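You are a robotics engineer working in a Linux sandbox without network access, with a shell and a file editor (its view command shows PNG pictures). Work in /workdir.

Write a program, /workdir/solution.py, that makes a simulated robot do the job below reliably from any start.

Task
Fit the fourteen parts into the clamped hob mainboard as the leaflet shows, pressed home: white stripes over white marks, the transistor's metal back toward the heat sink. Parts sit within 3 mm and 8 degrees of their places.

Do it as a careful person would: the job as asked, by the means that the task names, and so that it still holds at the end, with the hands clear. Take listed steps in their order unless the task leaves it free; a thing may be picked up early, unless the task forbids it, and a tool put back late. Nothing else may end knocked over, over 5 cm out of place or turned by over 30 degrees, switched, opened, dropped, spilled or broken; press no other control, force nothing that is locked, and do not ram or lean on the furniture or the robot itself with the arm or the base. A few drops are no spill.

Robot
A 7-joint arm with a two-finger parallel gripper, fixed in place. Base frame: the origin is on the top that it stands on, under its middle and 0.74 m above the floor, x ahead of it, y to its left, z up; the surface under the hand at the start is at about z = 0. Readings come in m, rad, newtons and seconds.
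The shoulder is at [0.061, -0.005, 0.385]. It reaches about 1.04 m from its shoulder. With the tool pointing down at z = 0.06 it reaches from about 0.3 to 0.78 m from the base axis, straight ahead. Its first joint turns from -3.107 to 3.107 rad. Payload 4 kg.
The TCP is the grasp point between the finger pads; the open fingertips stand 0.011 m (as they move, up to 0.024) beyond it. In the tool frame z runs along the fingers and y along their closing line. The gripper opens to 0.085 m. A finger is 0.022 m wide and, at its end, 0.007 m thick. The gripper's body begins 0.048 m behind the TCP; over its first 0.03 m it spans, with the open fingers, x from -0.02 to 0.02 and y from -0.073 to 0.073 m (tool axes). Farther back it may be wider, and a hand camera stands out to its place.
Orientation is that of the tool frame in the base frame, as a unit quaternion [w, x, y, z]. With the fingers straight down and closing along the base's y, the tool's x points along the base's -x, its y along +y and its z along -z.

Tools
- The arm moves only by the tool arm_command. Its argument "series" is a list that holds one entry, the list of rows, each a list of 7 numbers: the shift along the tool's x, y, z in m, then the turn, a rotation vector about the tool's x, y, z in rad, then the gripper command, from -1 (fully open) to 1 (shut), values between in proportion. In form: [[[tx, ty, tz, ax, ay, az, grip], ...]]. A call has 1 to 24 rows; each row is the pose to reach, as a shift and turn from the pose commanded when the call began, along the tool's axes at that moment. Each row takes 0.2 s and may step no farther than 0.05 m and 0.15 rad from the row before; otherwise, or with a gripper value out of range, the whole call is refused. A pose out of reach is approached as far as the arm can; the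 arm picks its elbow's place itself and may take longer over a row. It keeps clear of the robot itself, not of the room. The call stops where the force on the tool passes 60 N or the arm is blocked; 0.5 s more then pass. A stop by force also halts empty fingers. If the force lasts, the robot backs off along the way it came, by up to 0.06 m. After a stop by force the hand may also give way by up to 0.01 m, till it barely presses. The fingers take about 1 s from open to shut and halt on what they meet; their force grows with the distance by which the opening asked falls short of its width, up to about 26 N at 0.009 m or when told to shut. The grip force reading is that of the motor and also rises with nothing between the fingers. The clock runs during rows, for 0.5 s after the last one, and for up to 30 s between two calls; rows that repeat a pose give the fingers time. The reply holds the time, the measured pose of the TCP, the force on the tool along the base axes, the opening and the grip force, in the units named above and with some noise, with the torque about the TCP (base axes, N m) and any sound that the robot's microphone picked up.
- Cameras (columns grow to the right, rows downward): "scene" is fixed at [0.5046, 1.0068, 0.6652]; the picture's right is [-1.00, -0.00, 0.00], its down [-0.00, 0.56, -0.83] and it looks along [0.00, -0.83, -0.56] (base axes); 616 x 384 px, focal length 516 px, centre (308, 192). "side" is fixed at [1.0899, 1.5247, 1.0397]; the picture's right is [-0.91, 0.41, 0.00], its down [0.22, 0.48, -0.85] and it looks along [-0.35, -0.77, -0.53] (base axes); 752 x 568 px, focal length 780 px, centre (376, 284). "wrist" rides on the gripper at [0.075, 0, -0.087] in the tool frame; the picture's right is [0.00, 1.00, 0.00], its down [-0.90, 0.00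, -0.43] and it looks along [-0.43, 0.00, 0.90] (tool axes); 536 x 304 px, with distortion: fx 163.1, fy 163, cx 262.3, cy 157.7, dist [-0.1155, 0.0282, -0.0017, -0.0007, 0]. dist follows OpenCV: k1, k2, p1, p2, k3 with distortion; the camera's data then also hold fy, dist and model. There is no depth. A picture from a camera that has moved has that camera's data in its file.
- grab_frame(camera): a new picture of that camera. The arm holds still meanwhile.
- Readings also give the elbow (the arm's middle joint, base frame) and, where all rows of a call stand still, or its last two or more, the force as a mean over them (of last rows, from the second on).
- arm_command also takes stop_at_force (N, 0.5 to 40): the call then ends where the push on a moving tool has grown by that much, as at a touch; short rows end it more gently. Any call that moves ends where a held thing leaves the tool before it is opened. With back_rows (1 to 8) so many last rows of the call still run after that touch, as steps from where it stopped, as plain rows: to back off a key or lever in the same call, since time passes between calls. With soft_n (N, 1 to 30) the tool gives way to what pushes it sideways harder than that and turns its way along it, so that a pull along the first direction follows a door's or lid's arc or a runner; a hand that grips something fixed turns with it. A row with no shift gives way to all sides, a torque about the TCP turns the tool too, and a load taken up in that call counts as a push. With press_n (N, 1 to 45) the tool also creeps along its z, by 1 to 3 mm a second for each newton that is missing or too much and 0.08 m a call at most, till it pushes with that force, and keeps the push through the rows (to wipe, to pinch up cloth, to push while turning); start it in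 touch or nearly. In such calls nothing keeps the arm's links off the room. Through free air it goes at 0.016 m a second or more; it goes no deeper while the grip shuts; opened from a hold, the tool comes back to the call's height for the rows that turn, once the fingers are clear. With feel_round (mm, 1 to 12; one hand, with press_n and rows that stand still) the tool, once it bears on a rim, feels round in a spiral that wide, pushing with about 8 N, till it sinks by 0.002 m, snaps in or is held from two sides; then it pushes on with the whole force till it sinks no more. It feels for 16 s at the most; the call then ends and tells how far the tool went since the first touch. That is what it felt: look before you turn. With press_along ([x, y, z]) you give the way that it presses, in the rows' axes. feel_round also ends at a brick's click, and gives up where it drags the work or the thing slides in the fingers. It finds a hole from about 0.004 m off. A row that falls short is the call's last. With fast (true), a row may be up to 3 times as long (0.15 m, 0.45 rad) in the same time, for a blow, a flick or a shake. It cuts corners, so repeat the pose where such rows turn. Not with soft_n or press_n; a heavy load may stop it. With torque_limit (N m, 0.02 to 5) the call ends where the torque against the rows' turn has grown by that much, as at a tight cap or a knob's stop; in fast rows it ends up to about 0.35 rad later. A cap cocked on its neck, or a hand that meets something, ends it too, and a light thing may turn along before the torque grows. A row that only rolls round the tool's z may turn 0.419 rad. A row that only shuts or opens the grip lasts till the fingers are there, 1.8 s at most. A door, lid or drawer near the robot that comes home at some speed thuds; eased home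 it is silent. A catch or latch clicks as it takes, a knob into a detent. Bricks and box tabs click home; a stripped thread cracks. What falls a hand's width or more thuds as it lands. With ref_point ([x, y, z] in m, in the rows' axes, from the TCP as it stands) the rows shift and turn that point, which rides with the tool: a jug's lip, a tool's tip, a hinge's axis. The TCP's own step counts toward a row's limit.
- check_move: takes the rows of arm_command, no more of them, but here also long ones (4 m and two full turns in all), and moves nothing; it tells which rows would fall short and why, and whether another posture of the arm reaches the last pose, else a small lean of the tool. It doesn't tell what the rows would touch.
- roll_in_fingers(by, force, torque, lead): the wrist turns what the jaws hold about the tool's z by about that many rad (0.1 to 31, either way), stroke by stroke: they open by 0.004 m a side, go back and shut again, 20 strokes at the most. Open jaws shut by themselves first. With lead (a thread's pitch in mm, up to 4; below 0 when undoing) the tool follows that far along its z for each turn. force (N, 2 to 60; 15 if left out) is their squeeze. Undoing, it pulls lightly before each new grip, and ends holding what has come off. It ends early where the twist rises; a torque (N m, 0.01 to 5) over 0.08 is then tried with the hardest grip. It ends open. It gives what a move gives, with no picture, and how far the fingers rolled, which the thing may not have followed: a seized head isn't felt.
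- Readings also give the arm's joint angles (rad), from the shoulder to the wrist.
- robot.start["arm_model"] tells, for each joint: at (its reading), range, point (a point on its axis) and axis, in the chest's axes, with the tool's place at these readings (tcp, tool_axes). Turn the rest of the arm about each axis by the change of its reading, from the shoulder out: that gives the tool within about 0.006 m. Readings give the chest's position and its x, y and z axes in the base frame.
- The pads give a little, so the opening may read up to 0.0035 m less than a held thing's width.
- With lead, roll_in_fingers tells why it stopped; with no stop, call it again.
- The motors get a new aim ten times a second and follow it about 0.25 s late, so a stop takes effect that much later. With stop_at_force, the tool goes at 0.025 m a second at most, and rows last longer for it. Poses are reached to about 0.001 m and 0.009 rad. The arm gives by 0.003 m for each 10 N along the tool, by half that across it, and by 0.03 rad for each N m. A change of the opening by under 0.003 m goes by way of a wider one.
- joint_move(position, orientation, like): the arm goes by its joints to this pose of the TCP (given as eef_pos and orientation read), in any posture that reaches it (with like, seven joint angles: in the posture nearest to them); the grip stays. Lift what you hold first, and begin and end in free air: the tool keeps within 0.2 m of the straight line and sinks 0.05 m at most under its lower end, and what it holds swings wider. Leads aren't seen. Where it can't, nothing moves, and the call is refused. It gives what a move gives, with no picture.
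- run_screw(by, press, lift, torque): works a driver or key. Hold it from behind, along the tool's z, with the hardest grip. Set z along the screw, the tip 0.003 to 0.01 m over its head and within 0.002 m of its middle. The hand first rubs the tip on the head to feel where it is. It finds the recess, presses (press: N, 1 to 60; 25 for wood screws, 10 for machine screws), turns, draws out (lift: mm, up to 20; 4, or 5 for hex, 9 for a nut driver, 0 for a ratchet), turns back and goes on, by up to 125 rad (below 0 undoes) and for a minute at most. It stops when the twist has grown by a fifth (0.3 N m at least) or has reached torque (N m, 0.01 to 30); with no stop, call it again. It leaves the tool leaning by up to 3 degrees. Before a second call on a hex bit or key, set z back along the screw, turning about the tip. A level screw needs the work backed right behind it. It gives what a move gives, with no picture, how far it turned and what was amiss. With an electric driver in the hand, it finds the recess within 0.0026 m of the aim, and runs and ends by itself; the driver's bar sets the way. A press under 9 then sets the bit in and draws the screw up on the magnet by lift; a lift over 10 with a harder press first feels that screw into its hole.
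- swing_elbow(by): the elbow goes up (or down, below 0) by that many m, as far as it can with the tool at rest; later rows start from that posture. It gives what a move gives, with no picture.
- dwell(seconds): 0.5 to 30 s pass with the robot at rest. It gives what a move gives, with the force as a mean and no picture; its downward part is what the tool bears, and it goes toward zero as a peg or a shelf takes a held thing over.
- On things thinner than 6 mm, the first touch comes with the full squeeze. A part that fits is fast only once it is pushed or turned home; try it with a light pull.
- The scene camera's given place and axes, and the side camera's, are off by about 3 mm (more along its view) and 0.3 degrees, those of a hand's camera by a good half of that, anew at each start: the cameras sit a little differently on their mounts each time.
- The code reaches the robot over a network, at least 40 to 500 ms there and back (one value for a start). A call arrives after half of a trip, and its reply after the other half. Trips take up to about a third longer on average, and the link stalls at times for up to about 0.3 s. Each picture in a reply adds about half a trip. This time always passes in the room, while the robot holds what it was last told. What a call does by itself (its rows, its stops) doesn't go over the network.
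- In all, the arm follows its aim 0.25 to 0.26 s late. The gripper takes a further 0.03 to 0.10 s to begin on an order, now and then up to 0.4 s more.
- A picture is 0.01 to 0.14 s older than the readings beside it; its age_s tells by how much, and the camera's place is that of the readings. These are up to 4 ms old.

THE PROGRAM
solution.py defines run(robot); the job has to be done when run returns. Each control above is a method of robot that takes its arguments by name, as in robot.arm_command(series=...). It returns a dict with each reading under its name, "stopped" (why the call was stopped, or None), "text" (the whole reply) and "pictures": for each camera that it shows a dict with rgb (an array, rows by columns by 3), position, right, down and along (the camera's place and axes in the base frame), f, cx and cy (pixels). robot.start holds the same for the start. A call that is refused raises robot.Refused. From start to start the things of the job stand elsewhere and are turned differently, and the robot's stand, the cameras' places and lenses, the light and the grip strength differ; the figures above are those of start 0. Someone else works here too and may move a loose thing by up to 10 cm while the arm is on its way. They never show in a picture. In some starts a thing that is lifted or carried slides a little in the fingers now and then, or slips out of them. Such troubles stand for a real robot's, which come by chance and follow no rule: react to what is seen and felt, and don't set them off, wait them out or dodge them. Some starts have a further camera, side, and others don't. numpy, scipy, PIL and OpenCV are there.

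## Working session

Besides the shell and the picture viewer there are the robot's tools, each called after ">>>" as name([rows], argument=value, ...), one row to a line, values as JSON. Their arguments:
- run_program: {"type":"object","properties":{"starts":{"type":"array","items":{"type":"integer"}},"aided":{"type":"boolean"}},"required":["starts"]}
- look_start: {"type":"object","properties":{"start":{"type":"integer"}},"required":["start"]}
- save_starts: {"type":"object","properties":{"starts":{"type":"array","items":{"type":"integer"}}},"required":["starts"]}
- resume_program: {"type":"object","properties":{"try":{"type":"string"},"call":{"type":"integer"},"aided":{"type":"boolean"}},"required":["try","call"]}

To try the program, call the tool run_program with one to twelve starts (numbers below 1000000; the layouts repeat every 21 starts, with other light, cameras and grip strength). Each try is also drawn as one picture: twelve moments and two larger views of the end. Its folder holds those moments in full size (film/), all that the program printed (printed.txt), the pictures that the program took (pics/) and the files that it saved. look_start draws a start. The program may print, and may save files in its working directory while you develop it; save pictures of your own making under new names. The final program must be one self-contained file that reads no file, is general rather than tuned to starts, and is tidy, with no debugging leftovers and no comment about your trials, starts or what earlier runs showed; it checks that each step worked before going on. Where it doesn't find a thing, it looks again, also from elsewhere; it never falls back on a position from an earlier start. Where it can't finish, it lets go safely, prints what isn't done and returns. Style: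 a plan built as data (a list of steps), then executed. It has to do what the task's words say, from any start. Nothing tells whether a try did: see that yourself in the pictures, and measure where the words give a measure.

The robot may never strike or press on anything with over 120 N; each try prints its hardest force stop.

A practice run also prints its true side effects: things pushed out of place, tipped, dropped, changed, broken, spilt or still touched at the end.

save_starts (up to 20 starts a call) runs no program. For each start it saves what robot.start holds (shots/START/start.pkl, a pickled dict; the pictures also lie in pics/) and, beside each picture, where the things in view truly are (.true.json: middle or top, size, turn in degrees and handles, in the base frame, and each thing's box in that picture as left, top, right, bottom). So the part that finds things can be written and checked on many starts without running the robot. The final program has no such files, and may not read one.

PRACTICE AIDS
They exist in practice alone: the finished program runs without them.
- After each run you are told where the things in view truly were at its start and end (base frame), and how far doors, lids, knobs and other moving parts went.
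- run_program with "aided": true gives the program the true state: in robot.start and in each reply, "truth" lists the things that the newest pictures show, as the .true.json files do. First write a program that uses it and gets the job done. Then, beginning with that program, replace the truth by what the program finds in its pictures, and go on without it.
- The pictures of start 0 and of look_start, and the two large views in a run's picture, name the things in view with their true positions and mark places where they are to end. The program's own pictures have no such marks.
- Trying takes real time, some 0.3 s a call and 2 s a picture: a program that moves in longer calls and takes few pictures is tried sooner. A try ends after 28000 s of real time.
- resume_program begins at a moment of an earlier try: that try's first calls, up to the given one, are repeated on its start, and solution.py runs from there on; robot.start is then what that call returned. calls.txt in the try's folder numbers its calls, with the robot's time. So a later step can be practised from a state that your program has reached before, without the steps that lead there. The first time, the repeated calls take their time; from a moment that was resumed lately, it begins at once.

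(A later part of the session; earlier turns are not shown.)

```bash
cd /workdir && cat src/i_job.py
```

```text
# ---------------------------------------------------------------- the job

CLOSE = (0.065, 0.08, 0.1, 0.125, 0.16, 0.2, 0.26)
ATTEMPTS = 12
LIGHT_PUSH = 2.5


class Trouble(Exception):
    pass


class Job:
    def __init__(self, robot):
        self.robot, self.arm, self.scene = robot, Arm(robot), Scene()
        self.gains, self.mount, self.overview, self.surveys = np.ones(3), np.zeros(6), [], 0
        self.camera = inverse(self.arm.pose) @ Picture(robot.start['pictures']['wrist'], self.gains).pose

    # ---- looking

    def picture(self, balance=False):
        data = self.robot.grab_frame(camera='wrist')['pictures']['wrist']
        self.gains = white_balance(data['rgb']) if balance else self.gains
        return tag(Picture(data, self.gains, Thing(hand_solids(self.arm.width), self.arm.pose)).mounted(self.mount), self)

    def look(self, target, direction, radius, distances, cover=0.0, balance=False):
        """A picture of this place in a list, or none; all that is lower than the cover counts as in the way."""
        obstacles = self.scene.obstacles()
        obstacles.table += cover
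        goal = viewpoint(self.arm, self.camera, target, unit(direction), radius, distances, obstacles)
        if goal is None:
            debug('NO VIEW', target, direction)
            return []
        if not travel(self.arm, goal, obstacles, LOOK_OPENING):
            debug('NO TRAVEL', target, direction, self.arm.stopped)
            self.arm.rise(0.03)
            return []
        return [self.picture(balance)]

    def find_board(self):
        scene, arm = self.scene, self.arm
        data = self.robot.start['pictures']['scene']
        guesses = [pose[:3, 3] for vote, pose in boards_in(Picture(data, white_balance(data['rgb'])), (0.1, 0), 1.6) if vote > 0.55]
        guesses += [arm.kinematics.pose([azimuth, 0.38, 0, 0, 0, 0])[:3, 3] for azimuth in (0, -0.8, -1.6, 0.8, 1.6)]
        arm.rise(max(0, 0.34 - arm.aim[2, 3]))
        for place in guesses:
            for picture in self.look(place, Z, 0.13, (0.45,), 0.28, balance=True):
                vote, pose = boards_in(picture, place, 0.8)[0]
                debug('board', round(vote, 2), pose[:3, 3])
                if vote > 0.6:
                    scene.board.pose = pose
                    scene.tall.append(Thing([block('any', 3000, 100, 0, 900, y=300)], scene.floor()))
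                    return
        raise Trouble('the board is not to be seen')

    def map_table(self):
        """From high up, find the leaflet, the wall and the foam blocks."""
        self.overview = []
        for places in (((-0.42, 0.05), (0, 0), (0.42, 0.05)), ((0.3, -0.15), (-0.3, -0.15), (-0.5, 0.1))):
            for u, v in places:
                self.overview += self.look(apply(self.scene.floor(), (u, v, 0)), Z, 0.13, (0.42, 0.48), 0.28)
            if self.overview and self.scene.map_out(self.overview):
                return
        if len(self.scene.tall) < 3:
            raise Trouble('the table is not to be seen')

    def measure_board(self):
        """Find the board's exact place and the camera's mounting error from the holes."""
        scene, holes = self.scene, np.vstack([part.pins + part.seat for part in self.scene.parts])
        for swerve in (0, 1.0, 2.0):
            pictures = self.look(scene.board.pose[:3, 3], Z, 0.09, (0.22, 0.26, 0.3), 0.05)
            for vote, pose in boards_in(pictures[0], scene.board.pose[:3, 3], 0.4)[:1] if pictures else ():
                scene.board.pose = pose if vote > 0.6 else scene.board.pose
            for u, way in ((-0.05, -0.35 * Y), (0.05, 0.4 * X), (0.03, -0.4 * Y), (-0.03, -0.4 * X)):
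                direction = scene.board.pose[:3, :3] @ (Z + turn(swerve * Z) @ way)
                pictures += self.look(apply(scene.board.pose, (u, 0, 0)), direction, 0.065, (0.14, 0.17, 0.21), 0.05)
            if len(pictures) > 2:
                board, mount, share = calibrate(pictures, scene.board.pose, holes)
                debug('CAL', board[:3, 3], mount * 1000, share)
                if share > 0.45:
                    scene.board.pose, self.mount = board, mount
                    return
        raise Trouble("the board's holes are not to be seen")

    def survey(self):
        """Look the table over and find all loose parts anew."""
        scene, pictures = self.scene, []
        if self.surveys:
            self.map_table()
        du, dv, lower = ((0, 0, 0), (0.05, 0.04, 0.04), (-0.05, -0.04, 0.04))[self.surveys % 3]
        self.surveys += 1
        for u, v in ((-0.14, -0.16), (-0.4, -0.16), (-0.4, 0.16), (-0.14, 0.08), (0.14, 0.08), (0.4, 0.16), (0.42, -0.08), (0.14, -0.12)):
            place = apply(scene.floor(), (u + du, v + dv, 0.01))
            pictures += self.look(place, Z, 0.07, np.array([0.21, 0.26, 0.33]) - lower, UNSEEN_HEIGHT * (self.surveys == 1))
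        for foam in scene.foams:
            front = turn(0.5 * np.sign(du) * Z) @ -scene.board.pose[:3, 1]
            pictures += self.look(foam.pose[:3, 3], Z + 0.9 * front, 0.07, (0.16, 0.2, 0.25), 0.05)
        scene.map_out([picture.mounted(self.mount) for picture in self.overview] + pictures)
        for part in scene.loose():
            part.lose(None if part.pose is None else apply(part.pose, part.middle))
        scene.spot(pictures, scene.loose())
        scene.find_clutter(pictures)
        note('survey', self, None, self.overview + pictures)
        debug('   errors', [(part.name, truth_text(scene, part, part.pose)[:28]) for part in scene.parts if part.pose is not None and truth_off(scene, part) > 0.008])
        debug('SURVEY', self.arm.reply['time'], len(pictures), [part.name for part in scene.parts if part.pose is None], len(scene.clutter))

    def search(self, part):
        """Look for a lost part round where it was last, and else all over the table."""
        place, part.lost_at = part.lost_at, None
        if place is not None:
            place, pictures = np.r_[place[:2], 0.01], []
            for lean in tube_skin(0.5, [1], 3):
                pictures += self.look(place, lean, 0.09, (0.19, 0.23, 0.28), 0.05)
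            self.scene.spot(pictures, [part], 0.22, place, (0.36, 0.36))
            note('search', self, part, pictures)
        if part.pose is None:
            self.survey()
        if part.pose is None:
            raise Trouble('it is not to be seen')

    def inspect(self, part):
        """Find the part's exact pose from close by, and correct those of its neighbours."""
        scene, pictures, guess = self.scene, [], None
        if part.pose is None:
            self.search(part)
        side = unit(part.pose[:3, 1 if part.shape != 'rod' and abs(part.pose[2, 2]) > 0.7 else 2] * (1, 1, 0))
        side = np.cross(Z, part.pose[:3, 0]) if part.shape == 'rod' else side
        for directions in ((Z, side, -side), (np.cross(Z, side), np.cross(side, Z))):
            for direction in directions:
                pictures += self.look(apply(part.pose, part.middle), direction + 0.8 * Z, part.radius, CLOSE)
            for _ in range(2):
                place = apply(part.pose, part.middle)
                guess = scene.judge(part, place, pictures, 5)
                if guess is None or guess.fit < 0.12:
                    break
                part.pose = guess.pose
                if np.linalg.norm(apply(part.pose, part.middle) - place) < 8 * MM:
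                    break
            debug('inspect', part.name, len(pictures), guess and (round(guess.fit, 2), round(guess.match, 2), round(guess.lead, 3), guess.leaning, pose_text(scene, part, guess.pose), truth_text(scene, part, guess.pose)))
            note('inspect', self, part, pictures)
            if guess is None or guess.fit < 0.12 or guess.match > 0.4 and guess.lead > part.lead and len(pictures) > 2:
                break
        place = apply(part.pose, part.middle)
        if guess is None or guess.fit < 0.2 or guess.match < 0.22 or guess.match < 0.45 and scene.mistaken(part, guess, pictures):
            part.lose(place if all(np.linalg.norm(place - other) > 0.03 for other in part.missed) else None)
            part.missed.append(place)
            raise Trouble('it is not where it seemed to be')
        doubtful = [other for other in scene.loose() if other is not part]
        for other in scene.loose_near(part.pose, part, 0.06):
            better = scene.judge(other, apply(other.pose, other.middle), pictures, 3)
            if better and better.fit > 0.3:
                other.pose = better.pose
                doubtful.remove(other)
        before = [other.pose for other in doubtful]
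        scene.spot(pictures, doubtful, 0.33, place, (0.14, 0.14))
        [debug('RELOCATED', other.name, pose_text(scene, other, other.pose), truth_text(scene, other, other.pose)) for other, pose in zip(doubtful, before) if other.pose is not pose]
        return guess

    # ---- handling

    def approach(self, goal, obstacles, opening=None, load=()):
        """Bring the tool to rest straight above the goal, clear of everything."""
        arm = self.arm
        points = np.vstack([HAND, finger_points(arm.width if opening is None else opening), np.reshape(load, (-1, 3))])
        hover = obstacles.above(goal, points, 10 * MM)
        if not travel(arm, hover, obstacles, opening, load, [goal]):
            raise Trouble(arm.stopped or 'the arm finds no way there')
        return hover[2, 3] - goal[2, 3]

    def descend(self, goal, point, heights, force=3):
        """Bring this point of the tool down to these heights over its goal in turn; tells whether nothing was met."""
        for height in heights:
            ok = self.arm.steer(shifted(goal, Z * height * MM), point, step=4 * MM, stop_at_force=force)
            debug('  descend', height, (-self.arm.miss(goal, point) * 1000).round(1), round(gap(goal, self.arm.pose)[1], 3), ok)
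            if not ok:
                return False
        return True

    def pick(self, part, move):
        """Take the part up; gives its pose in the tool's frame."""
        arm, grip, goal = self.arm, move.grip, move.source @ move.grip.hand
        opening, tips = min(grip.width + 2 * move.play, STROKE), Z * fingertip(grip.width)
        rise = self.approach(goal, self.scene.obstacles(), opening)
        match = self.scene.match(part, part.pose, [self.picture()])
        debug('hover', match, arm.width, opening)
        part.doubted = match is not None and match < 0.05 and not part.doubted
        if part.doubted:
            raise Trouble('it has been moved')
        self.descend(goal, tips, (rise / MM - 5, 3, 0))
        if arm.pose[2, 3] > goal[2, 3] + 3 * MM:
            debug('early', (arm.pose[:3, 3] - goal[:3, 3]) * 1000, arm.force)
            arm.rise(rise)
            raise Trouble('the fingers met something')
        if not arm.stopped and np.linalg.norm(arm.miss(goal, tips)) > 0.6 * MM:
            self.descend(goal, tips, [0])
        arm.open_to(0, wait=1)
        off = inverse(goal) @ arm.pose
        debug('shut', arm.width, grip.width, off[:3, 3] * 1000, arm.force)
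        if not -3.5 * MM - PIN * abs(grip.hand[2, 1]) < arm.width - grip.width < 3 * MM:
            arm.open_to(max(opening, arm.width + 4 * MM))
            arm.rise(rise)
            raise Trouble('the fingers did not shut on it as they should')
        arm.rise(rise)
        return inverse(grip.hand @ frame(turn(turn_vector(off[:3, :3]) * Y), off[:3, 3] * (1, 0, 1)))

    def carry(self, part, held, pose):
        """Bring the held part to rest above this pose; gives the tool's pose for it, and the height above that."""
        self.check_hold(part)
        goal = pose @ inverse(held)
        try:
            return goal, self.approach(goal, self.scene.obstacles([part]), load=apply(held, part.skin))
        finally:
            self.check_hold(part)

    def check_hold(self, part):
        if self.arm.width < 1.5 * MM or 'left the tool' in str(self.arm.stopped):
            part.lose(self.arm.pose[:3, 3])
            self.arm.open_to(LOOK_OPENING)
            self.arm.rise(0.02)
            raise Trouble('it slipped out of the fingers')

    def let_go(self, play, rise):
        arm = self.arm
        arm.ease_off()
        arm.open_to(min(arm.width + 2 * play + MM, STROKE))
        arm.rise(rise)

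    def set_down(self, part, held, move):
        goal, rise = self.carry(part, held, move.goal)
        if self.descend(goal, apply(held, part.middle), [2], 2):
            self.arm.move(shifted(self.arm.aim, -12 * MM * Z), step=MM, rest=0, stop_at_force=2)
        debug('down', (self.arm.pose[:3, 3] - goal[:3, 3]) * 1000, self.arm.force, self.arm.stopped)
        part.pose = self.arm.pose @ held
        self.let_go(PLAY, rise)

    def slide(self, way, reach):
        """Slide the pins lightly over the board for this far; tells whether they sink or are held up before that."""
        arm = self.arm
        start, level = arm.pose[:3, 3] @ way, arm.pose[2, 3]
        for _ in range(4 + int(reach / MM)):
            arm.press(LIGHT_PUSH, 4, 1.1 * MM * way)
            level = max(level, arm.pose[2, 3])
            debug('  slide', (-arm.miss(*self.dbg[:2]) * 1000 @ self.dbg[2]).round(1), (arm.force @ self.dbg[2]).round(1), arm.reply['wrist_torque'][2])
            if level - arm.pose[2, 3] > 0.9 * MM or -arm.force @ way > 1.6 + 0.45 * arm.force[2]:
                return True
            if arm.pose[:3, 3] @ way - start > reach:
                break
        return False

    def caught(self, across):
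        """Press on the pins; tells whether they snap home, or stand in holes that hold them from both sides."""
        arm = self.arm
        arm.ease_off(LIGHT_PUSH)
        arm.press(9)
        debug('pressed', (-arm.miss(*self.dbg[:2]) * 1000 @ self.dbg[2]).round(1), (arm.force @ self.dbg[2]).round(1), arm.reply['wrist_torque'][2], arm.snapped)
        if not arm.snapped:
            arm.ease_off(LIGHT_PUSH)
        return arm.snapped or self.slide(across, 1.8 * MM) and self.slide(-across, 2.6 * MM)

    def feel_holes(self, home, pins, firm):
        """Set the pins down where their holes should be, and feel round for them; tells whether they are in."""
        arm, across = self.arm, unit(home[:3, 1] * (1, 1, 0))
        ahead = np.cross(Z, across)
        self.dbg = home, pins, np.c_[across, ahead, Z]
        if self.descend(home, pins, (max(-arm.miss(home, pins)[2] / MM, 13), 9)):
            arm.move(shifted(arm.aim, -10 * MM * Z), step=0.7 * MM, rest=0, stop_at_force=2.5)
        debug('touch', (-arm.miss(*self.dbg[:2]) * 1000 @ self.dbg[2]).round(1), bool(arm.stopped))
        if firm and (arm.press(9) or arm.press(12, 3, feel_round=4)):
            debug('firm', (-arm.miss(*self.dbg[:2]) * 1000 @ self.dbg[2]).round(1), arm.reply['text'].split('time:')[0][:150])
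            return True
        if self.caught(across):
            return True
        for place in (0 * ahead, 4 * MM * ahead, -4 * MM * ahead):
            way = (arm.miss(home, pins) + place) * (1, 1, 0)
            if self.slide(unit(way), np.linalg.norm(way) - 0.5 * MM) and self.caught(across):
                return True
        return False

    def push_home(self, part, seat):
        """Press the part that stands in its holes or on its clips home with the shut fingertips."""
        arm = self.arm
        home, tip = Planner(self.scene, arm.kinematics, part).pressing(seat, arm.aim)
        rise = self.approach(home, self.scene.obstacles(), 0)
        if self.descend(home, tip, (rise / MM, -arm.miss(home, tip)[2] / MM - 6)):
            arm.move(shifted(arm.aim, Z * arm.miss(home, tip)[2]), step=MM, rest=0, stop_at_force=2.5)
        debug('top touch', (-arm.miss(home, tip) * 1000).round(1), bool(arm.stopped), round(np.arccos(-home[2, 2]) / DEG))
        for force, options in ((10, {}), (14, {'feel_round': 1.5}), (22, {}), (30, {})) if arm.stopped else ():
            if not arm.snapped and arm.miss(home, tip)[2] < MM:
                arm.press(force, **options)
                debug('top press', force, (-arm.miss(home, tip) * 1000).round(1), arm.force, arm.snapped)
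        arm.rise(rise + max(arm.force[2], 0) / STIFFNESS)

    def finish(self, part, seat):
        """Press the released part home unless it has snapped in already."""
        if not self.arm.snapped:
            self.push_home(part, seat)
        if not self.arm.snapped:
            raise Trouble('it did not snap home')
        part.pose, part.fitted = seat, True

    def plug_in(self, part, held, move):
        """Feel the pins into their holes and press the part home."""
        arm, seat, pins = self.arm, move.goal, apply(held, -PIN * Z)
        home, rise = self.carry(part, held, seat)
        inhand(self, part, held)
        arm.snapped = False
        if not self.feel_holes(home, pins, move.grip.hold > 2.2):
            arm.ease_off()
            arm.rise(rise)
            inhand(self, part, held)
            raise Trouble('the pins do not find their holes')
        part.pose = shifted(seat, Z * PIN * (not arm.snapped))
        self.let_go(TIGHT_PLAY, rise)
        self.finish(part, seat)

    def clip_in(self, part, held, move):
        """Lay the fuse on its clips and press it in."""
        arm, over = self.arm, move.goal
        goal, rise = self.carry(part, held, over)
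        arm.snapped = False
        if self.descend(goal, apply(held, part.middle), (7, 4, 3)):
            arm.move(shifted(arm.aim, -8 * MM * Z), step=MM, rest=0, stop_at_force=2)
        debug('on clips', (arm.pose[:3, 3] - goal[:3, 3]) * 1000, arm.force)
        part.pose = shifted(over, -2 * MM * Z)
        self.let_go(TIGHT_PLAY, rise)
        self.finish(part, shifted(self.scene.seats(part)[0], 2 * MM * Z))

    def transfer(self, part, move, finish):
        """Pick the part up and finish with it; if that fails, it goes back to where it was."""
        origin = part.pose
        debug('move', part.name, finish.__name__, round(move.score, 1), round(move.grip.hold, 1), move.grip.width, move.play, (move.grip.hand[:3, :3]).round(1)[:, 1:].T.tolist(), pose_text(self.scene, part, move.goal))
        part.failed.append(move.grip.hand[:3, :3])
        held = self.pick(part, move)
        try:
            finish(part, held, move)
        except Trouble:
            if self.arm.grip == 1 and self.arm.width > 1.5 * MM:
                self.set_down(part, held, replace(move, goal=origin))
            raise
        part.failed.pop()

    def set_aside(self, part, on_side=False):
        move = Planner(self.scene, self.arm.kinematics, part).staging(on_side)
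        if move:
            self.transfer(part, move, self.set_down)
            part.failed = []
            part.rested.append(move.goal[2, :3])
        return move is not None

    def advance(self, part):
        """Bring the part one move nearer to being fitted."""
        scene, seat = self.scene, self.scene.seats(part)[0]
        for other in scene.loose_near(seat, part, 14 * MM)[:1]:
            self.inspect(other)
            if other in scene.loose_near(seat, part, 14 * MM) and self.set_aside(other):
                return
        guess = self.inspect(part)
        blind = part.shape == 'can' and part.pose[2, 2] > 0.9 and guess.lead < 0.02
        askew = guess.leaning and (abs(part.pose[2, 0]) > 0.1 or part.shape == 'can')
        planner = Planner(scene, self.arm.kinematics, part)
        moves = [] if askew or blind else planner.fittings(part.pose, planner.obstacles)
        if (not moves or moves[0].score < 6) and self.set_aside(part, blind):
            return
        if moves:
            return self.transfer(part, moves[0], self.clip_in if part.shape == 'rod' else self.plug_in)
        for other in scene.loose_near(part.pose, part, 0.05) + scene.loose_near(seat, part, 0.05):
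            self.inspect(other)
            if self.set_aside(other):
                return
        part.lose(None)
        raise Trouble('the fingers find no hold on it')

    def fit(self, name):
        part = next(part for part in self.scene.parts if part.name == name)
        for _ in range(ATTEMPTS):
            debug('=====', name, self.arm.reply['time'])
            try:
                self.advance(part)
            except Trouble as trouble:
                print(f'{name}: {trouble}; trying again')
                debug('TROUBLE', trouble)
            if part.fitted:
                return
        raise Trouble(f'the {name} is not fitted')

    def withdraw(self):
        self.arm.rise(max(0, 0.16 - self.arm.aim[2, 3]))


def run(robot):
    job = Job(robot)
    plan = [(job.find_board,), (job.map_table,), (job.measure_board,), (job.survey,),
            *[(job.fit, part.name) for part in job.scene.parts]]
    for action, *arguments in plan:
        try:
            action(*arguments)
        except Trouble as trouble:
            print(f'Not done: {trouble}')
            if action != job.fit:
                break
    job.withdraw()
    print('Not fitted:', [part.name for part in job.scene.parts if not part.fitted])
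```

>>> run_program(starts=[0,6,12,2,8,14], aided=true)

```text
start 0: the program ran to its end; ended at 1905 s after 736 calls; force stops 0; side effects: none; picture: runs/014_start0/film.png
truly, at the start (base frame, m): heat sink middle [0.75, 0.443, 0.019], turned -2.0 degrees; power transistor middle [0.759, 0.297, 0.022], turned -135.0 degrees; rectifier module middle [0.315, -0.071, 0.021], turned -117.0 degrees; ring choke middle [0.38, 0.096, 0.008], turned 129.0 degrees; black film capacitor middle [0.691, 0.064, 0.009], turned -149.0 degrees; control card middle [0.35, -0.112, 0.025], turned -117.0 degrees; grey film capacitor middle [0.552, 0.288, 0.01], turned 153.0 degrees; small transformer middle [0.611, -0.029, 0.014], turned -173.0 degrees; ceramic fuse middle [0.352, -0.276, 0.003], turned 44.0 degrees; yellow film capacitor middle [0.75, 0.113, 0.007], turned 43.0 degrees; white relay middle [0.461, -0.117, 0.008], turned -28.0 degrees; blue can capacitor middle [0.654, -0.007, 0.007], turned 160.0 degrees; purple can capacitor middle [0.642, 0.364, 0.006], turned 105.0 degrees; buzzer middle [0.525, -0.108, 0.01], turned 159.0 degrees; leaflet middle [0.728, -0.115, 0.133], turned -134.0 degrees; pink parts block middle [0.313, -0.076, 0.012], turned -117.0 degrees
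truly, at the end (base frame, m): heat sink middle [0.608, 0.079, 0.033], turned 45.0 degrees; power transistor middle [0.613, 0.111, 0.028], turned -135.0 degrees; rectifier module middle [0.58, 0.078, 0.028], turned -135.0 degrees; ring choke middle [0.551, 0.023, 0.036], turned 45.0 degrees; black film capacitor middle [0.512, -0.017, 0.031], turned -135.0 degrees; control card middle [0.576, 0.115, 0.031], turned -135.0 degrees; grey film capacitor middle [0.524, 0.055, 0.034], turned 45.0 degrees; small transformer middle [0.484, 0.014, 0.028], turned 45.0 degrees; ceramic fuse middle [0.568, 0.159, 0.027], turned 45.0 degrees; yellow film capacitor middle [0.533, 0.123, 0.028], turned 45.0 degrees; white relay middle [0.506, 0.096, 0.025], turned 45.0 degrees; blue can capacitor middle [0.484, 0.074, 0.03], turned -135.0 degrees; purple can capacitor middle [0.464, 0.054, 0.027], turned -135.0 degrees; buzzer middle [0.443, 0.033, 0.024], turned -135.0 degrees; pink parts block middle [0.312, -0.078, 0.012], turned -118.0 degrees; leaflet middle [0.728, -0.115, 0.133], turned -134.0 degrees
Not fitted: []
cpu 314 wall 1886 calls 736

start 6: the program ran to its end; ended at 4851 s after 1301 calls; force stops 0; side effects: none; picture: runs/014_start6/film.png
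truly, at the start (base frame, m): heat sink middle [0.501, -0.447, 0.019], turned 15.0 degrees; power transistor middle [0.556, -0.332, 0.022], turned 179.0 degrees; rectifier module middle [-0.049, -0.239, 0.021], turned -164.0 degrees; ring choke middle [0.359, -0.245, 0.022], turned 23.0 degrees; black film capacitor middle [-0.037, -0.508, 0.009], turned 83.0 degrees; control card middle [-0.054, -0.293, 0.025], turned -164.0 degrees; grey film capacitor middle [0.325, -0.157, 0.01], turned -161.0 degrees; small transformer middle [0.489, -0.069, 0.014], turned 108.0 degrees; ceramic fuse middle [-0.061, -0.418, 0.003], turned -36.0 degrees; yellow film capacitor middle [0.418, -0.447, 0.007], turned 52.0 degrees; white relay middle [0.18, -0.456, 0.008], turned -97.0 degrees; blue can capacitor middle [-0.22, -0.313, 0.007], turned 151.0 degrees; purple can capacitor middle [0.433, -0.161, 0.006], turned 82.0 degrees; buzzer middle [0.024, -0.434, 0.01], turned -14.0 degrees; leaflet middle [0.23, -0.588, 0.133], turned 180.0 degrees; pink parts block middle [0.494, -0.331, 0.007], turned 179.0 degrees
truly, at the end (base frame, m): heat sink middle [0.286, -0.374, 0.034], turned 180.0 degrees; power transistor middle [0.312, -0.355, 0.028], turned 180.0 degrees; rectifier module middle [0.266, -0.355, 0.028], turned 180.0 degrees; ring choke middle [0.205, -0.376, 0.039], turned 180.0 degrees; black film capacitor middle [-0.037, -0.508, 0.009], turned 83.0 degrees; control card middle [0.288, -0.326, 0.031], turned 180.0 degrees; grey film capacitor middle [0.21, -0.332, 0.033], turned 0.0 degrees; small transformer middle [0.152, -0.332, 0.031], turned 0.0 degrees; ceramic fuse middle [0.313, -0.292, 0.033], turned 11.0 degrees; yellow film capacitor middle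 [0.264, -0.29, 0.028], turned 0.0 degrees; white relay middle [0.226, -0.29, 0.026], turned 180.0 degrees; blue can capacitor middle [-0.22, -0.313, 0.007], turned 151.0 degrees; purple can capacitor middle [0.433, -0.161, 0.006], turned 82.0 degrees; buzzer middle [0.024, -0.434, 0.01], turned -14.0 degrees; pink parts block middle [0.494, -0.331, 0.007], turned 179.0 degrees; leaflet middle [0.23, -0.588, 0.133], turned 180.0 degrees
r: the arm finds no way there; trying again
Not done: the black capacitor is not fitted
fuse: it is not where it seemed to be; trying again
fuse: it is not where it seemed to be; trying again
fuse: it slipped out of the fingers; trying again
fuse: it is not where it seemed to be; trying again
fuse: it is not where it seemed to be; trying again
fuse: it is not where it seemed to be; trying again
fuse: it is not where it seemed to be; trying again
fuse: it is not where it seemed to be; trying again
fuse: it is not where it seemed to be; trying again
fuse: it is not where it seemed to be; trying again
fuse: it is not where it seemed to be; trying again
fuse: the fingers find no hold on it; trying again
Not done: the fuse is not fitted
buzzer: it is not to be seen; trying again
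buzzer: it is not to be seen; trying again
buzzer: it is not to be seen; trying again
buzzer: it is not to be seen; trying again
buzzer: it is not to be seen; trying again
buzzer: it is not to be seen; trying again
Traceback (most recent call last):
  File "solution.py", line 1982, in run
    try: _run(Rec(robot))
         ~~~~^^^^^^^^^^^^
  File "solution.py", line 1971, in run
    action(*arguments)
    ~~~~~~^^^^^^^^^^^^
  File "solution.py", line 1953, in fit
    self.advance(part)
    ~~~~~~~~~~~~^^^^^^
  File "solution.py", line 1932, in advance
    guess = self.inspect(part)
  File "solution.py", line 1705, in inspect
    pictures += self.look(apply(part.pose, part.middle), direction + 0.8 * Z, part.radius, CLOSE)
                ~~~~~~~~~^^^^^^^^^^^^^^^^^^^^^^^^^^^^^^^^^^^^^^^^^^^^^^^^^^^^^^^^^^^^^^^^^^^^^^^^
  File "solution.py", line 1609, in look
    if not travel(self.arm, goal, obstacles, LOOK_OPENING):
           ~~~~~~^^^^^^^^^^^^^^^^^^^^^^^^^^^^^^^^^^^^^^^^^
  File "solution.py", line 1344, in travel
    arm.move(plan[0], step=0.03)
    ~~~~~~~~^^^^^^^^^^^^^^^^^^^^
  File "solution.py", line 482, in move
    return self.follow(self.line(self.aim, T, step) + [T] * rest, **options)
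           ~~~~~~~~~~~^^^^^^^^^^^^^^^^^^^^^^^^^^^^^^^^^^^^^^^^^^^^^^^^^^^^^^
  File "solution.py", line 463, in follow
    self.read(self.robot.arm_command(series=[self.rows(batch, grips[i:i + 22])], **options))
              ~~~~~~~~~~~~~~~~~~~~~~^^^^^^^^^^^^^^^^^^^^^^^^^^^^^^^^^^^^^^^^^^^^^^^^^^^^^^^
  File "solution.py", line 114, in f
    if len(LOG)>1300: raise RuntimeError('watchdog')
                      ^^^^^^^^^^^^^^^^^^^^^^^^^^^^^^
RuntimeError: watchdog
cpu 2846 wall 6165 calls 1301

start 12: the program ran to its end; ended at 2278 s after 882 calls; force stops 0; side effects: none; picture: runs/014_start12/film.png
truly, at the start (base frame, m): heat sink middle [0.546, -0.07, 0.019], turned -129.0 degrees; power transistor middle [0.597, -0.327, 0.022], turned 180.0 degrees; rectifier module middle [-0.017, -0.287, 0.021], turned -163.0 degrees; ring choke middle [0.379, -0.451, 0.008], turned 68.0 degrees; black film capacitor middle [0.038, -0.562, 0.009], turned 23.0 degrees; control card middle [-0.021, -0.34, 0.025], turned -163.0 degrees; grey film capacitor middle [0.66, -0.388, 0.01], turned 80.0 degrees; small transformer middle [0.553, -0.452, 0.014], turned -70.0 degrees; ceramic fuse middle [0.041, -0.469, 0.003], turned -175.0 degrees; yellow film capacitor middle [0.251, -0.427, 0.007], turned 54.0 degrees; white relay middle [0.104, -0.37, 0.008], turned 113.0 degrees; blue can capacitor middle [0.33, -0.235, 0.007], turned -156.0 degrees; purple can capacitor middle [0.449, -0.176, 0.006], turned -75.0 degrees; buzzer middle [0.138, -0.469, 0.01], turned 180.0 degrees; leaflet middle [0.304, -0.595, 0.133], turned -179.0 degrees; pink parts block middle [0.535, -0.327, 0.007], turned 180.0 degrees
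truly, at the end (base frame, m): heat sink middle [0.336, -0.374, 0.033], turned 0.0 degrees; power transistor middle [0.362, -0.355, 0.029], turned 180.0 degrees; rectifier module middle [0.316, -0.355, 0.028], turned 180.0 degrees; ring choke middle [0.256, -0.374, 0.035], turned 180.0 degrees; black film capacitor middle [0.2, -0.374, 0.031], turned 180.0 degrees; control card middle [0.338, -0.326, 0.031], turned 180.0 degrees; grey film capacitor middle [0.26, -0.332, 0.033], turned 180.0 degrees; small transformer middle [0.202, -0.332, 0.028], turned 0.0 degrees; ceramic fuse middle [0.364, -0.29, 0.027], turned 180.0 degrees; yellow film capacitor middle [0.314, -0.29, 0.03], turned 180.0 degrees; white relay middle [0.276, -0.29, 0.025], turned 0.0 degrees; blue can capacitor middle [0.244, -0.29, 0.03], turned 180.0 degrees; purple can capacitor middle [0.216, -0.29, 0.028], turned 180.0 degrees; buzzer middle [0.187, -0.29, 0.024], turned 0.0 degrees; pink parts block middle [-0.022, -0.288, 0.012], turned -163.0 degrees; leaflet middle [0.304, -0.595, 0.133], turned -179.0 degrees
transformer: it is not where it seemed to be; trying again
fuse: it slipped out of the fingers; trying again
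purple can: it did not snap home; trying again
purple can: it slipped out of the fingers; trying again
blue can: the fingers did not shut on it as they should; trying again
Not fitted: []
cpu 423 wall 2297 calls 882

start 2: the program ran to its end; ended at 2545 s after 846 calls; force stops 0; side effects: none; picture: runs/014_start2/film.png
truly, at the start (base frame, m): heat sink middle [0.495, -0.086, 0.019], turned 102.0 degrees; power transistor middle [0.447, -0.277, 0.022], turned 180.0 degrees; rectifier module middle [-0.133, -0.235, 0.021], turned -164.0 degrees; ring choke middle [0.498, -0.417, 0.008], turned 132.0 degrees; black film capacitor middle [0.016, -0.418, 0.009], turned -46.0 degrees; control card middle [-0.139, -0.288, 0.025], turned -164.0 degrees; grey film capacitor middle [0.251, -0.156, 0.01], turned 10.0 degrees; small transformer middle [0.213, -0.398, 0.014], turned 175.0 degrees; ceramic fuse middle [0.097, -0.377, 0.003], turned 19.0 degrees; yellow film capacitor middle [0.541, -0.26, 0.007], turned 91.0 degrees; white relay middle [-0.041, -0.21, 0.02], turned -170.0 degrees; blue can capacitor middle [0.147, -0.11, 0.007], turned -176.0 degrees; purple can capacitor middle [0.332, -0.427, 0.006], turned -170.0 degrees; buzzer middle [-0.083, -0.384, 0.01], turned 137.0 degrees; pink parts block middle [0.385, -0.277, 0.007], turned 180.0 degrees
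truly, at the end (base frame, m): heat sink middle [0.186, -0.324, 0.034], turned 180.0 degrees; power transistor middle [0.212, -0.305, 0.03], turned 180.0 degrees; rectifier module middle [0.166, -0.305, 0.031], turned 180.0 degrees; ring choke middle [0.106, -0.324, 0.037], turned 180.0 degrees; black film capacitor middle [0.05, -0.324, 0.031], turned 180.0 degrees; control card middle [0.188, -0.277, 0.035], turned 180.0 degrees; grey film capacitor middle [0.11, -0.282, 0.033], turned 180.0 degrees; small transformer middle [0.052, -0.282, 0.028], turned 180.0 degrees; ceramic fuse middle [0.213, -0.24, 0.027], turned 180.0 degrees; yellow film capacitor middle [0.163, -0.24, 0.03], turned 180.0 degrees; white relay middle [-0.15, -0.383, 0.018], turned 91.0 degrees; blue can capacitor middle [0.095, -0.24, 0.034], turned 180.0 degrees; purple can capacitor middle [0.066, -0.24, 0.027], turned 180.0 degrees; buzzer middle [0.037, -0.24, 0.024], turned 0.0 degrees; leaflet middle [0.097, -0.548, 0.133], turned -180.0 degrees; pink parts block middle [0.385, -0.277, 0.007], turned -180.0 degrees
relay: the fingers met something; trying again
relay: it is not where it seemed to be; trying again
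relay: the fingers met something; trying again
relay: the fingers met something; trying again
relay: the fingers met something; trying again
relay: the fingers met something; trying again
relay: the fingers met something; trying again
relay: the fingers met something; trying again
relay: the fingers met something; trying again
relay: the fingers met something; trying again
relay: the fingers met something; trying again
Not done: the relay is not fitted
buzzer: it did not snap home; trying again
Not fitted: ['relay']
cpu 487 wall 2484 calls 846

start 8: the program ran to its end; ended at 1848 s after 821 calls; force stops 0; side effects: none; picture: runs/014_start8/film.png
truly, at the start (base frame, m): heat sink middle [0.6, 0.414, 0.019], turned -48.0 degrees; power transistor middle [0.722, 0.29, 0.022], turned -135.0 degrees; rectifier module middle [0.26, -0.06, 0.021], turned -133.0 degrees; ring choke middle [0.373, 0.295, 0.008], turned 91.0 degrees; black film capacitor middle [0.368, 0.191, 0.009], turned -81.0 degrees; control card middle [0.283, -0.109, 0.025], turned -133.0 degrees; grey film capacitor middle [0.873, 0.301, 0.01], turned 102.0 degrees; small transformer middle [0.819, 0.274, 0.01], turned 122.0 degrees; ceramic fuse middle [0.305, -0.284, 0.003], turned -84.0 degrees; yellow film capacitor middle [0.358, 0.132, 0.007], turned 78.0 degrees; white relay middle [0.367, -0.181, 0.008], turned -18.0 degrees; blue can capacitor middle [0.557, 0.025, 0.007], turned 81.0 degrees; purple can capacitor middle [0.494, 0.36, 0.006], turned -138.0 degrees; buzzer middle [0.298, -0.22, 0.01], turned 3.0 degrees; pink parts block middle [0.679, 0.246, 0.007], turned -135.0 degrees
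truly, at the end (base frame, m): heat sink middle [0.538, 0.079, 0.034], turned 45.0 degrees; power transistor middle [0.542, 0.111, 0.028], turned -135.0 degrees; rectifier module middle [0.51, 0.078, 0.028], turned -135.0 degrees; ring choke middle [0.481, 0.023, 0.035], turned 45.0 degrees; black film capacitor middle [0.441, -0.017, 0.033], turned -135.0 degrees; control card middle [0.505, 0.115, 0.032], turned -135.0 degrees; grey film capacitor middle [0.454, 0.055, 0.036], turned -135.0 degrees; small transformer middle [0.413, 0.014, 0.028], turned -135.0 degrees; ceramic fuse middle [0.498, 0.158, 0.027], turned -135.0 degrees; yellow film capacitor middle [0.463, 0.123, 0.028], turned 45.0 degrees; white relay middle [0.435, 0.096, 0.029], turned 45.0 degrees; blue can capacitor middle [0.413, 0.074, 0.03], turned -135.0 degrees; purple can capacitor middle [0.393, 0.054, 0.027], turned -135.0 degrees; buzzer middle [0.373, 0.033, 0.024], turned 45.0 degrees; pink parts block middle [0.256, -0.065, 0.012], turned -133.0 degrees; leaflet middle [0.699, -0.044, 0.133], turned -138.0 degrees
purple can: it did not snap home; trying again
blue can: it did not snap home; trying again
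Not fitted: []
cpu 351 wall 1918 calls 821

start 14: the program ran to its end; ended at 3389 s after 1104 calls; force stops 0; side effects: gb sun tipped; gb sun was pushed out of place; picture: runs/014_start14/film.png
truly, at the start (base frame, m): heat sink middle [0.449, -0.476, 0.019], turned 58.0 degrees; power transistor middle [0.476, -0.288, 0.022], turned 176.0 degrees; rectifier module middle [-0.094, -0.213, 0.021], turned 179.0 degrees; ring choke middle [0.361, -0.122, 0.008], turned -15.0 degrees; black film capacitor middle [-0.199, -0.435, 0.009], turned -171.0 degrees; control card middle [-0.114, -0.263, 0.025], turned 179.0 degrees; grey film capacitor middle [0.604, -0.225, 0.01], turned 5.0 degrees; small transformer middle [0.173, -0.372, 0.014], turned -133.0 degrees; ceramic fuse middle [-0.137, -0.231, 0.017], turned -40.0 degrees; yellow film capacitor middle [0.277, -0.161, 0.007], turned -147.0 degrees; white relay middle [0.118, -0.389, 0.008], turned 176.0 degrees; blue can capacitor middle [0.02, -0.367, 0.007], turned 22.0 degrees; purple can capacitor middle [0.467, -0.132, 0.006], turned 179.0 degrees; buzzer middle [0.004, -0.338, 0.01], turned -35.0 degrees; pink parts block middle [0.414, -0.284, 0.007], turned 176.0 degrees
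truly, at the end (base frame, m): heat sink middle [0.236, -0.324, 0.033], turned 0.0 degrees; power transistor middle [0.262, -0.305, 0.029], turned 180.0 degrees; rectifier module middle [0.216, -0.305, 0.028], turned 180.0 degrees; ring choke middle [0.156, -0.324, 0.036], turned 180.0 degrees; black film capacitor middle [0.1, -0.324, 0.031], turned 0.0 degrees; control card middle [0.238, -0.276, 0.031], turned 180.0 degrees; grey film capacitor middle [0.16, -0.282, 0.032], turned 0.0 degrees; small transformer middle [0.102, -0.282, 0.031], turned 180.0 degrees; ceramic fuse middle [0.263, -0.24, 0.027], turned 180.0 degrees; yellow film capacitor middle [0.214, -0.24, 0.029], turned 180.0 degrees; white relay middle [0.176, -0.24, 0.025], turned 180.0 degrees; blue can capacitor middle [0.02, -0.367, 0.007], turned 22.0 degrees; purple can capacitor middle [0.474, -0.139, 0.006], turned 155.0 degrees; buzzer middle [0.004, -0.338, 0.01], turned -35.0 degrees
black capacitor: it has been moved; trying again
black capacitor: it is not where it seemed to be; trying again
black capacitor: it slipped out of the fingers; trying again
ring choke: it slipped out of the fingers; trying again
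buzzer: it is not where it seemed to be; trying again
buzzer: it is not where it seemed to be; trying again
buzzer: it is not where it seemed to be; trying again
buzzer: it has been moved; trying again
buzzer: the fingers met something; trying again
buzzer: the fingers find no hold on it; trying again
buzzer: it is not to be seen; trying again
buzzer: it is not to be seen; trying again
buzzer: it is not to be seen; trying again
buzzer: it is not where it seemed to be; trying again
buzzer: it is not to be seen; trying again
buzzer: it is not to be seen; trying again
Not done: the buzzer is not fitted
purple can: it is not to be seen; trying again
purple can: it is not to be seen; trying again
Traceback (most recent call last):
  File "solution.py", line 1982, in run
    try: _run(Rec(robot))
         ~~~~^^^^^^^^^^^^
  File "solution.py", line 1971, in run
    action(*arguments)
    ~~~~~~^^^^^^^^^^^^
  File "solution.py", line 1953, in fit
    self.advance(part)
    ~~~~~~~~~~~~^^^^^^
  File "solution.py", line 1932, in advance
    guess = self.inspect(part)
  File "solution.py", line 1700, in inspect
    self.search(part)
    ~~~~~~~~~~~^^^^^^
  File "solution.py", line 1692, in search
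    self.survey()
    ~~~~~~~~~~~^^
  File "solution.py", line 1673, in survey
    scene.map_out([picture.mounted(self.mount) for picture in self.overview] + pictures)
    ~~~~~~~~~~~~~^^^^^^^^^^^^^^^^^^^^^^^^^^^^^^^^^^^^^^^^^^^^^^^^^^^^^^^^^^^^^^^^^^^^^^^
  File "solution.py", line 1153, in map_out
    green = cv2.morphologyEx(np.uint8(shows(sheet.points, 'table')[0] > 0), cv2.MORPH_OPEN, np.ones((9, 9)))
cv2.error: OpenCV(4.12.0) :-1: error: (-5:Bad argument) in function 'morphologyEx'
> Overload resolution failed:
>  - src is not a numpy array, neither a scalar
>  - Expected Ptr<cv::UMat> for argument 'src'

cpu 1194 wall 3625 calls 1104
```

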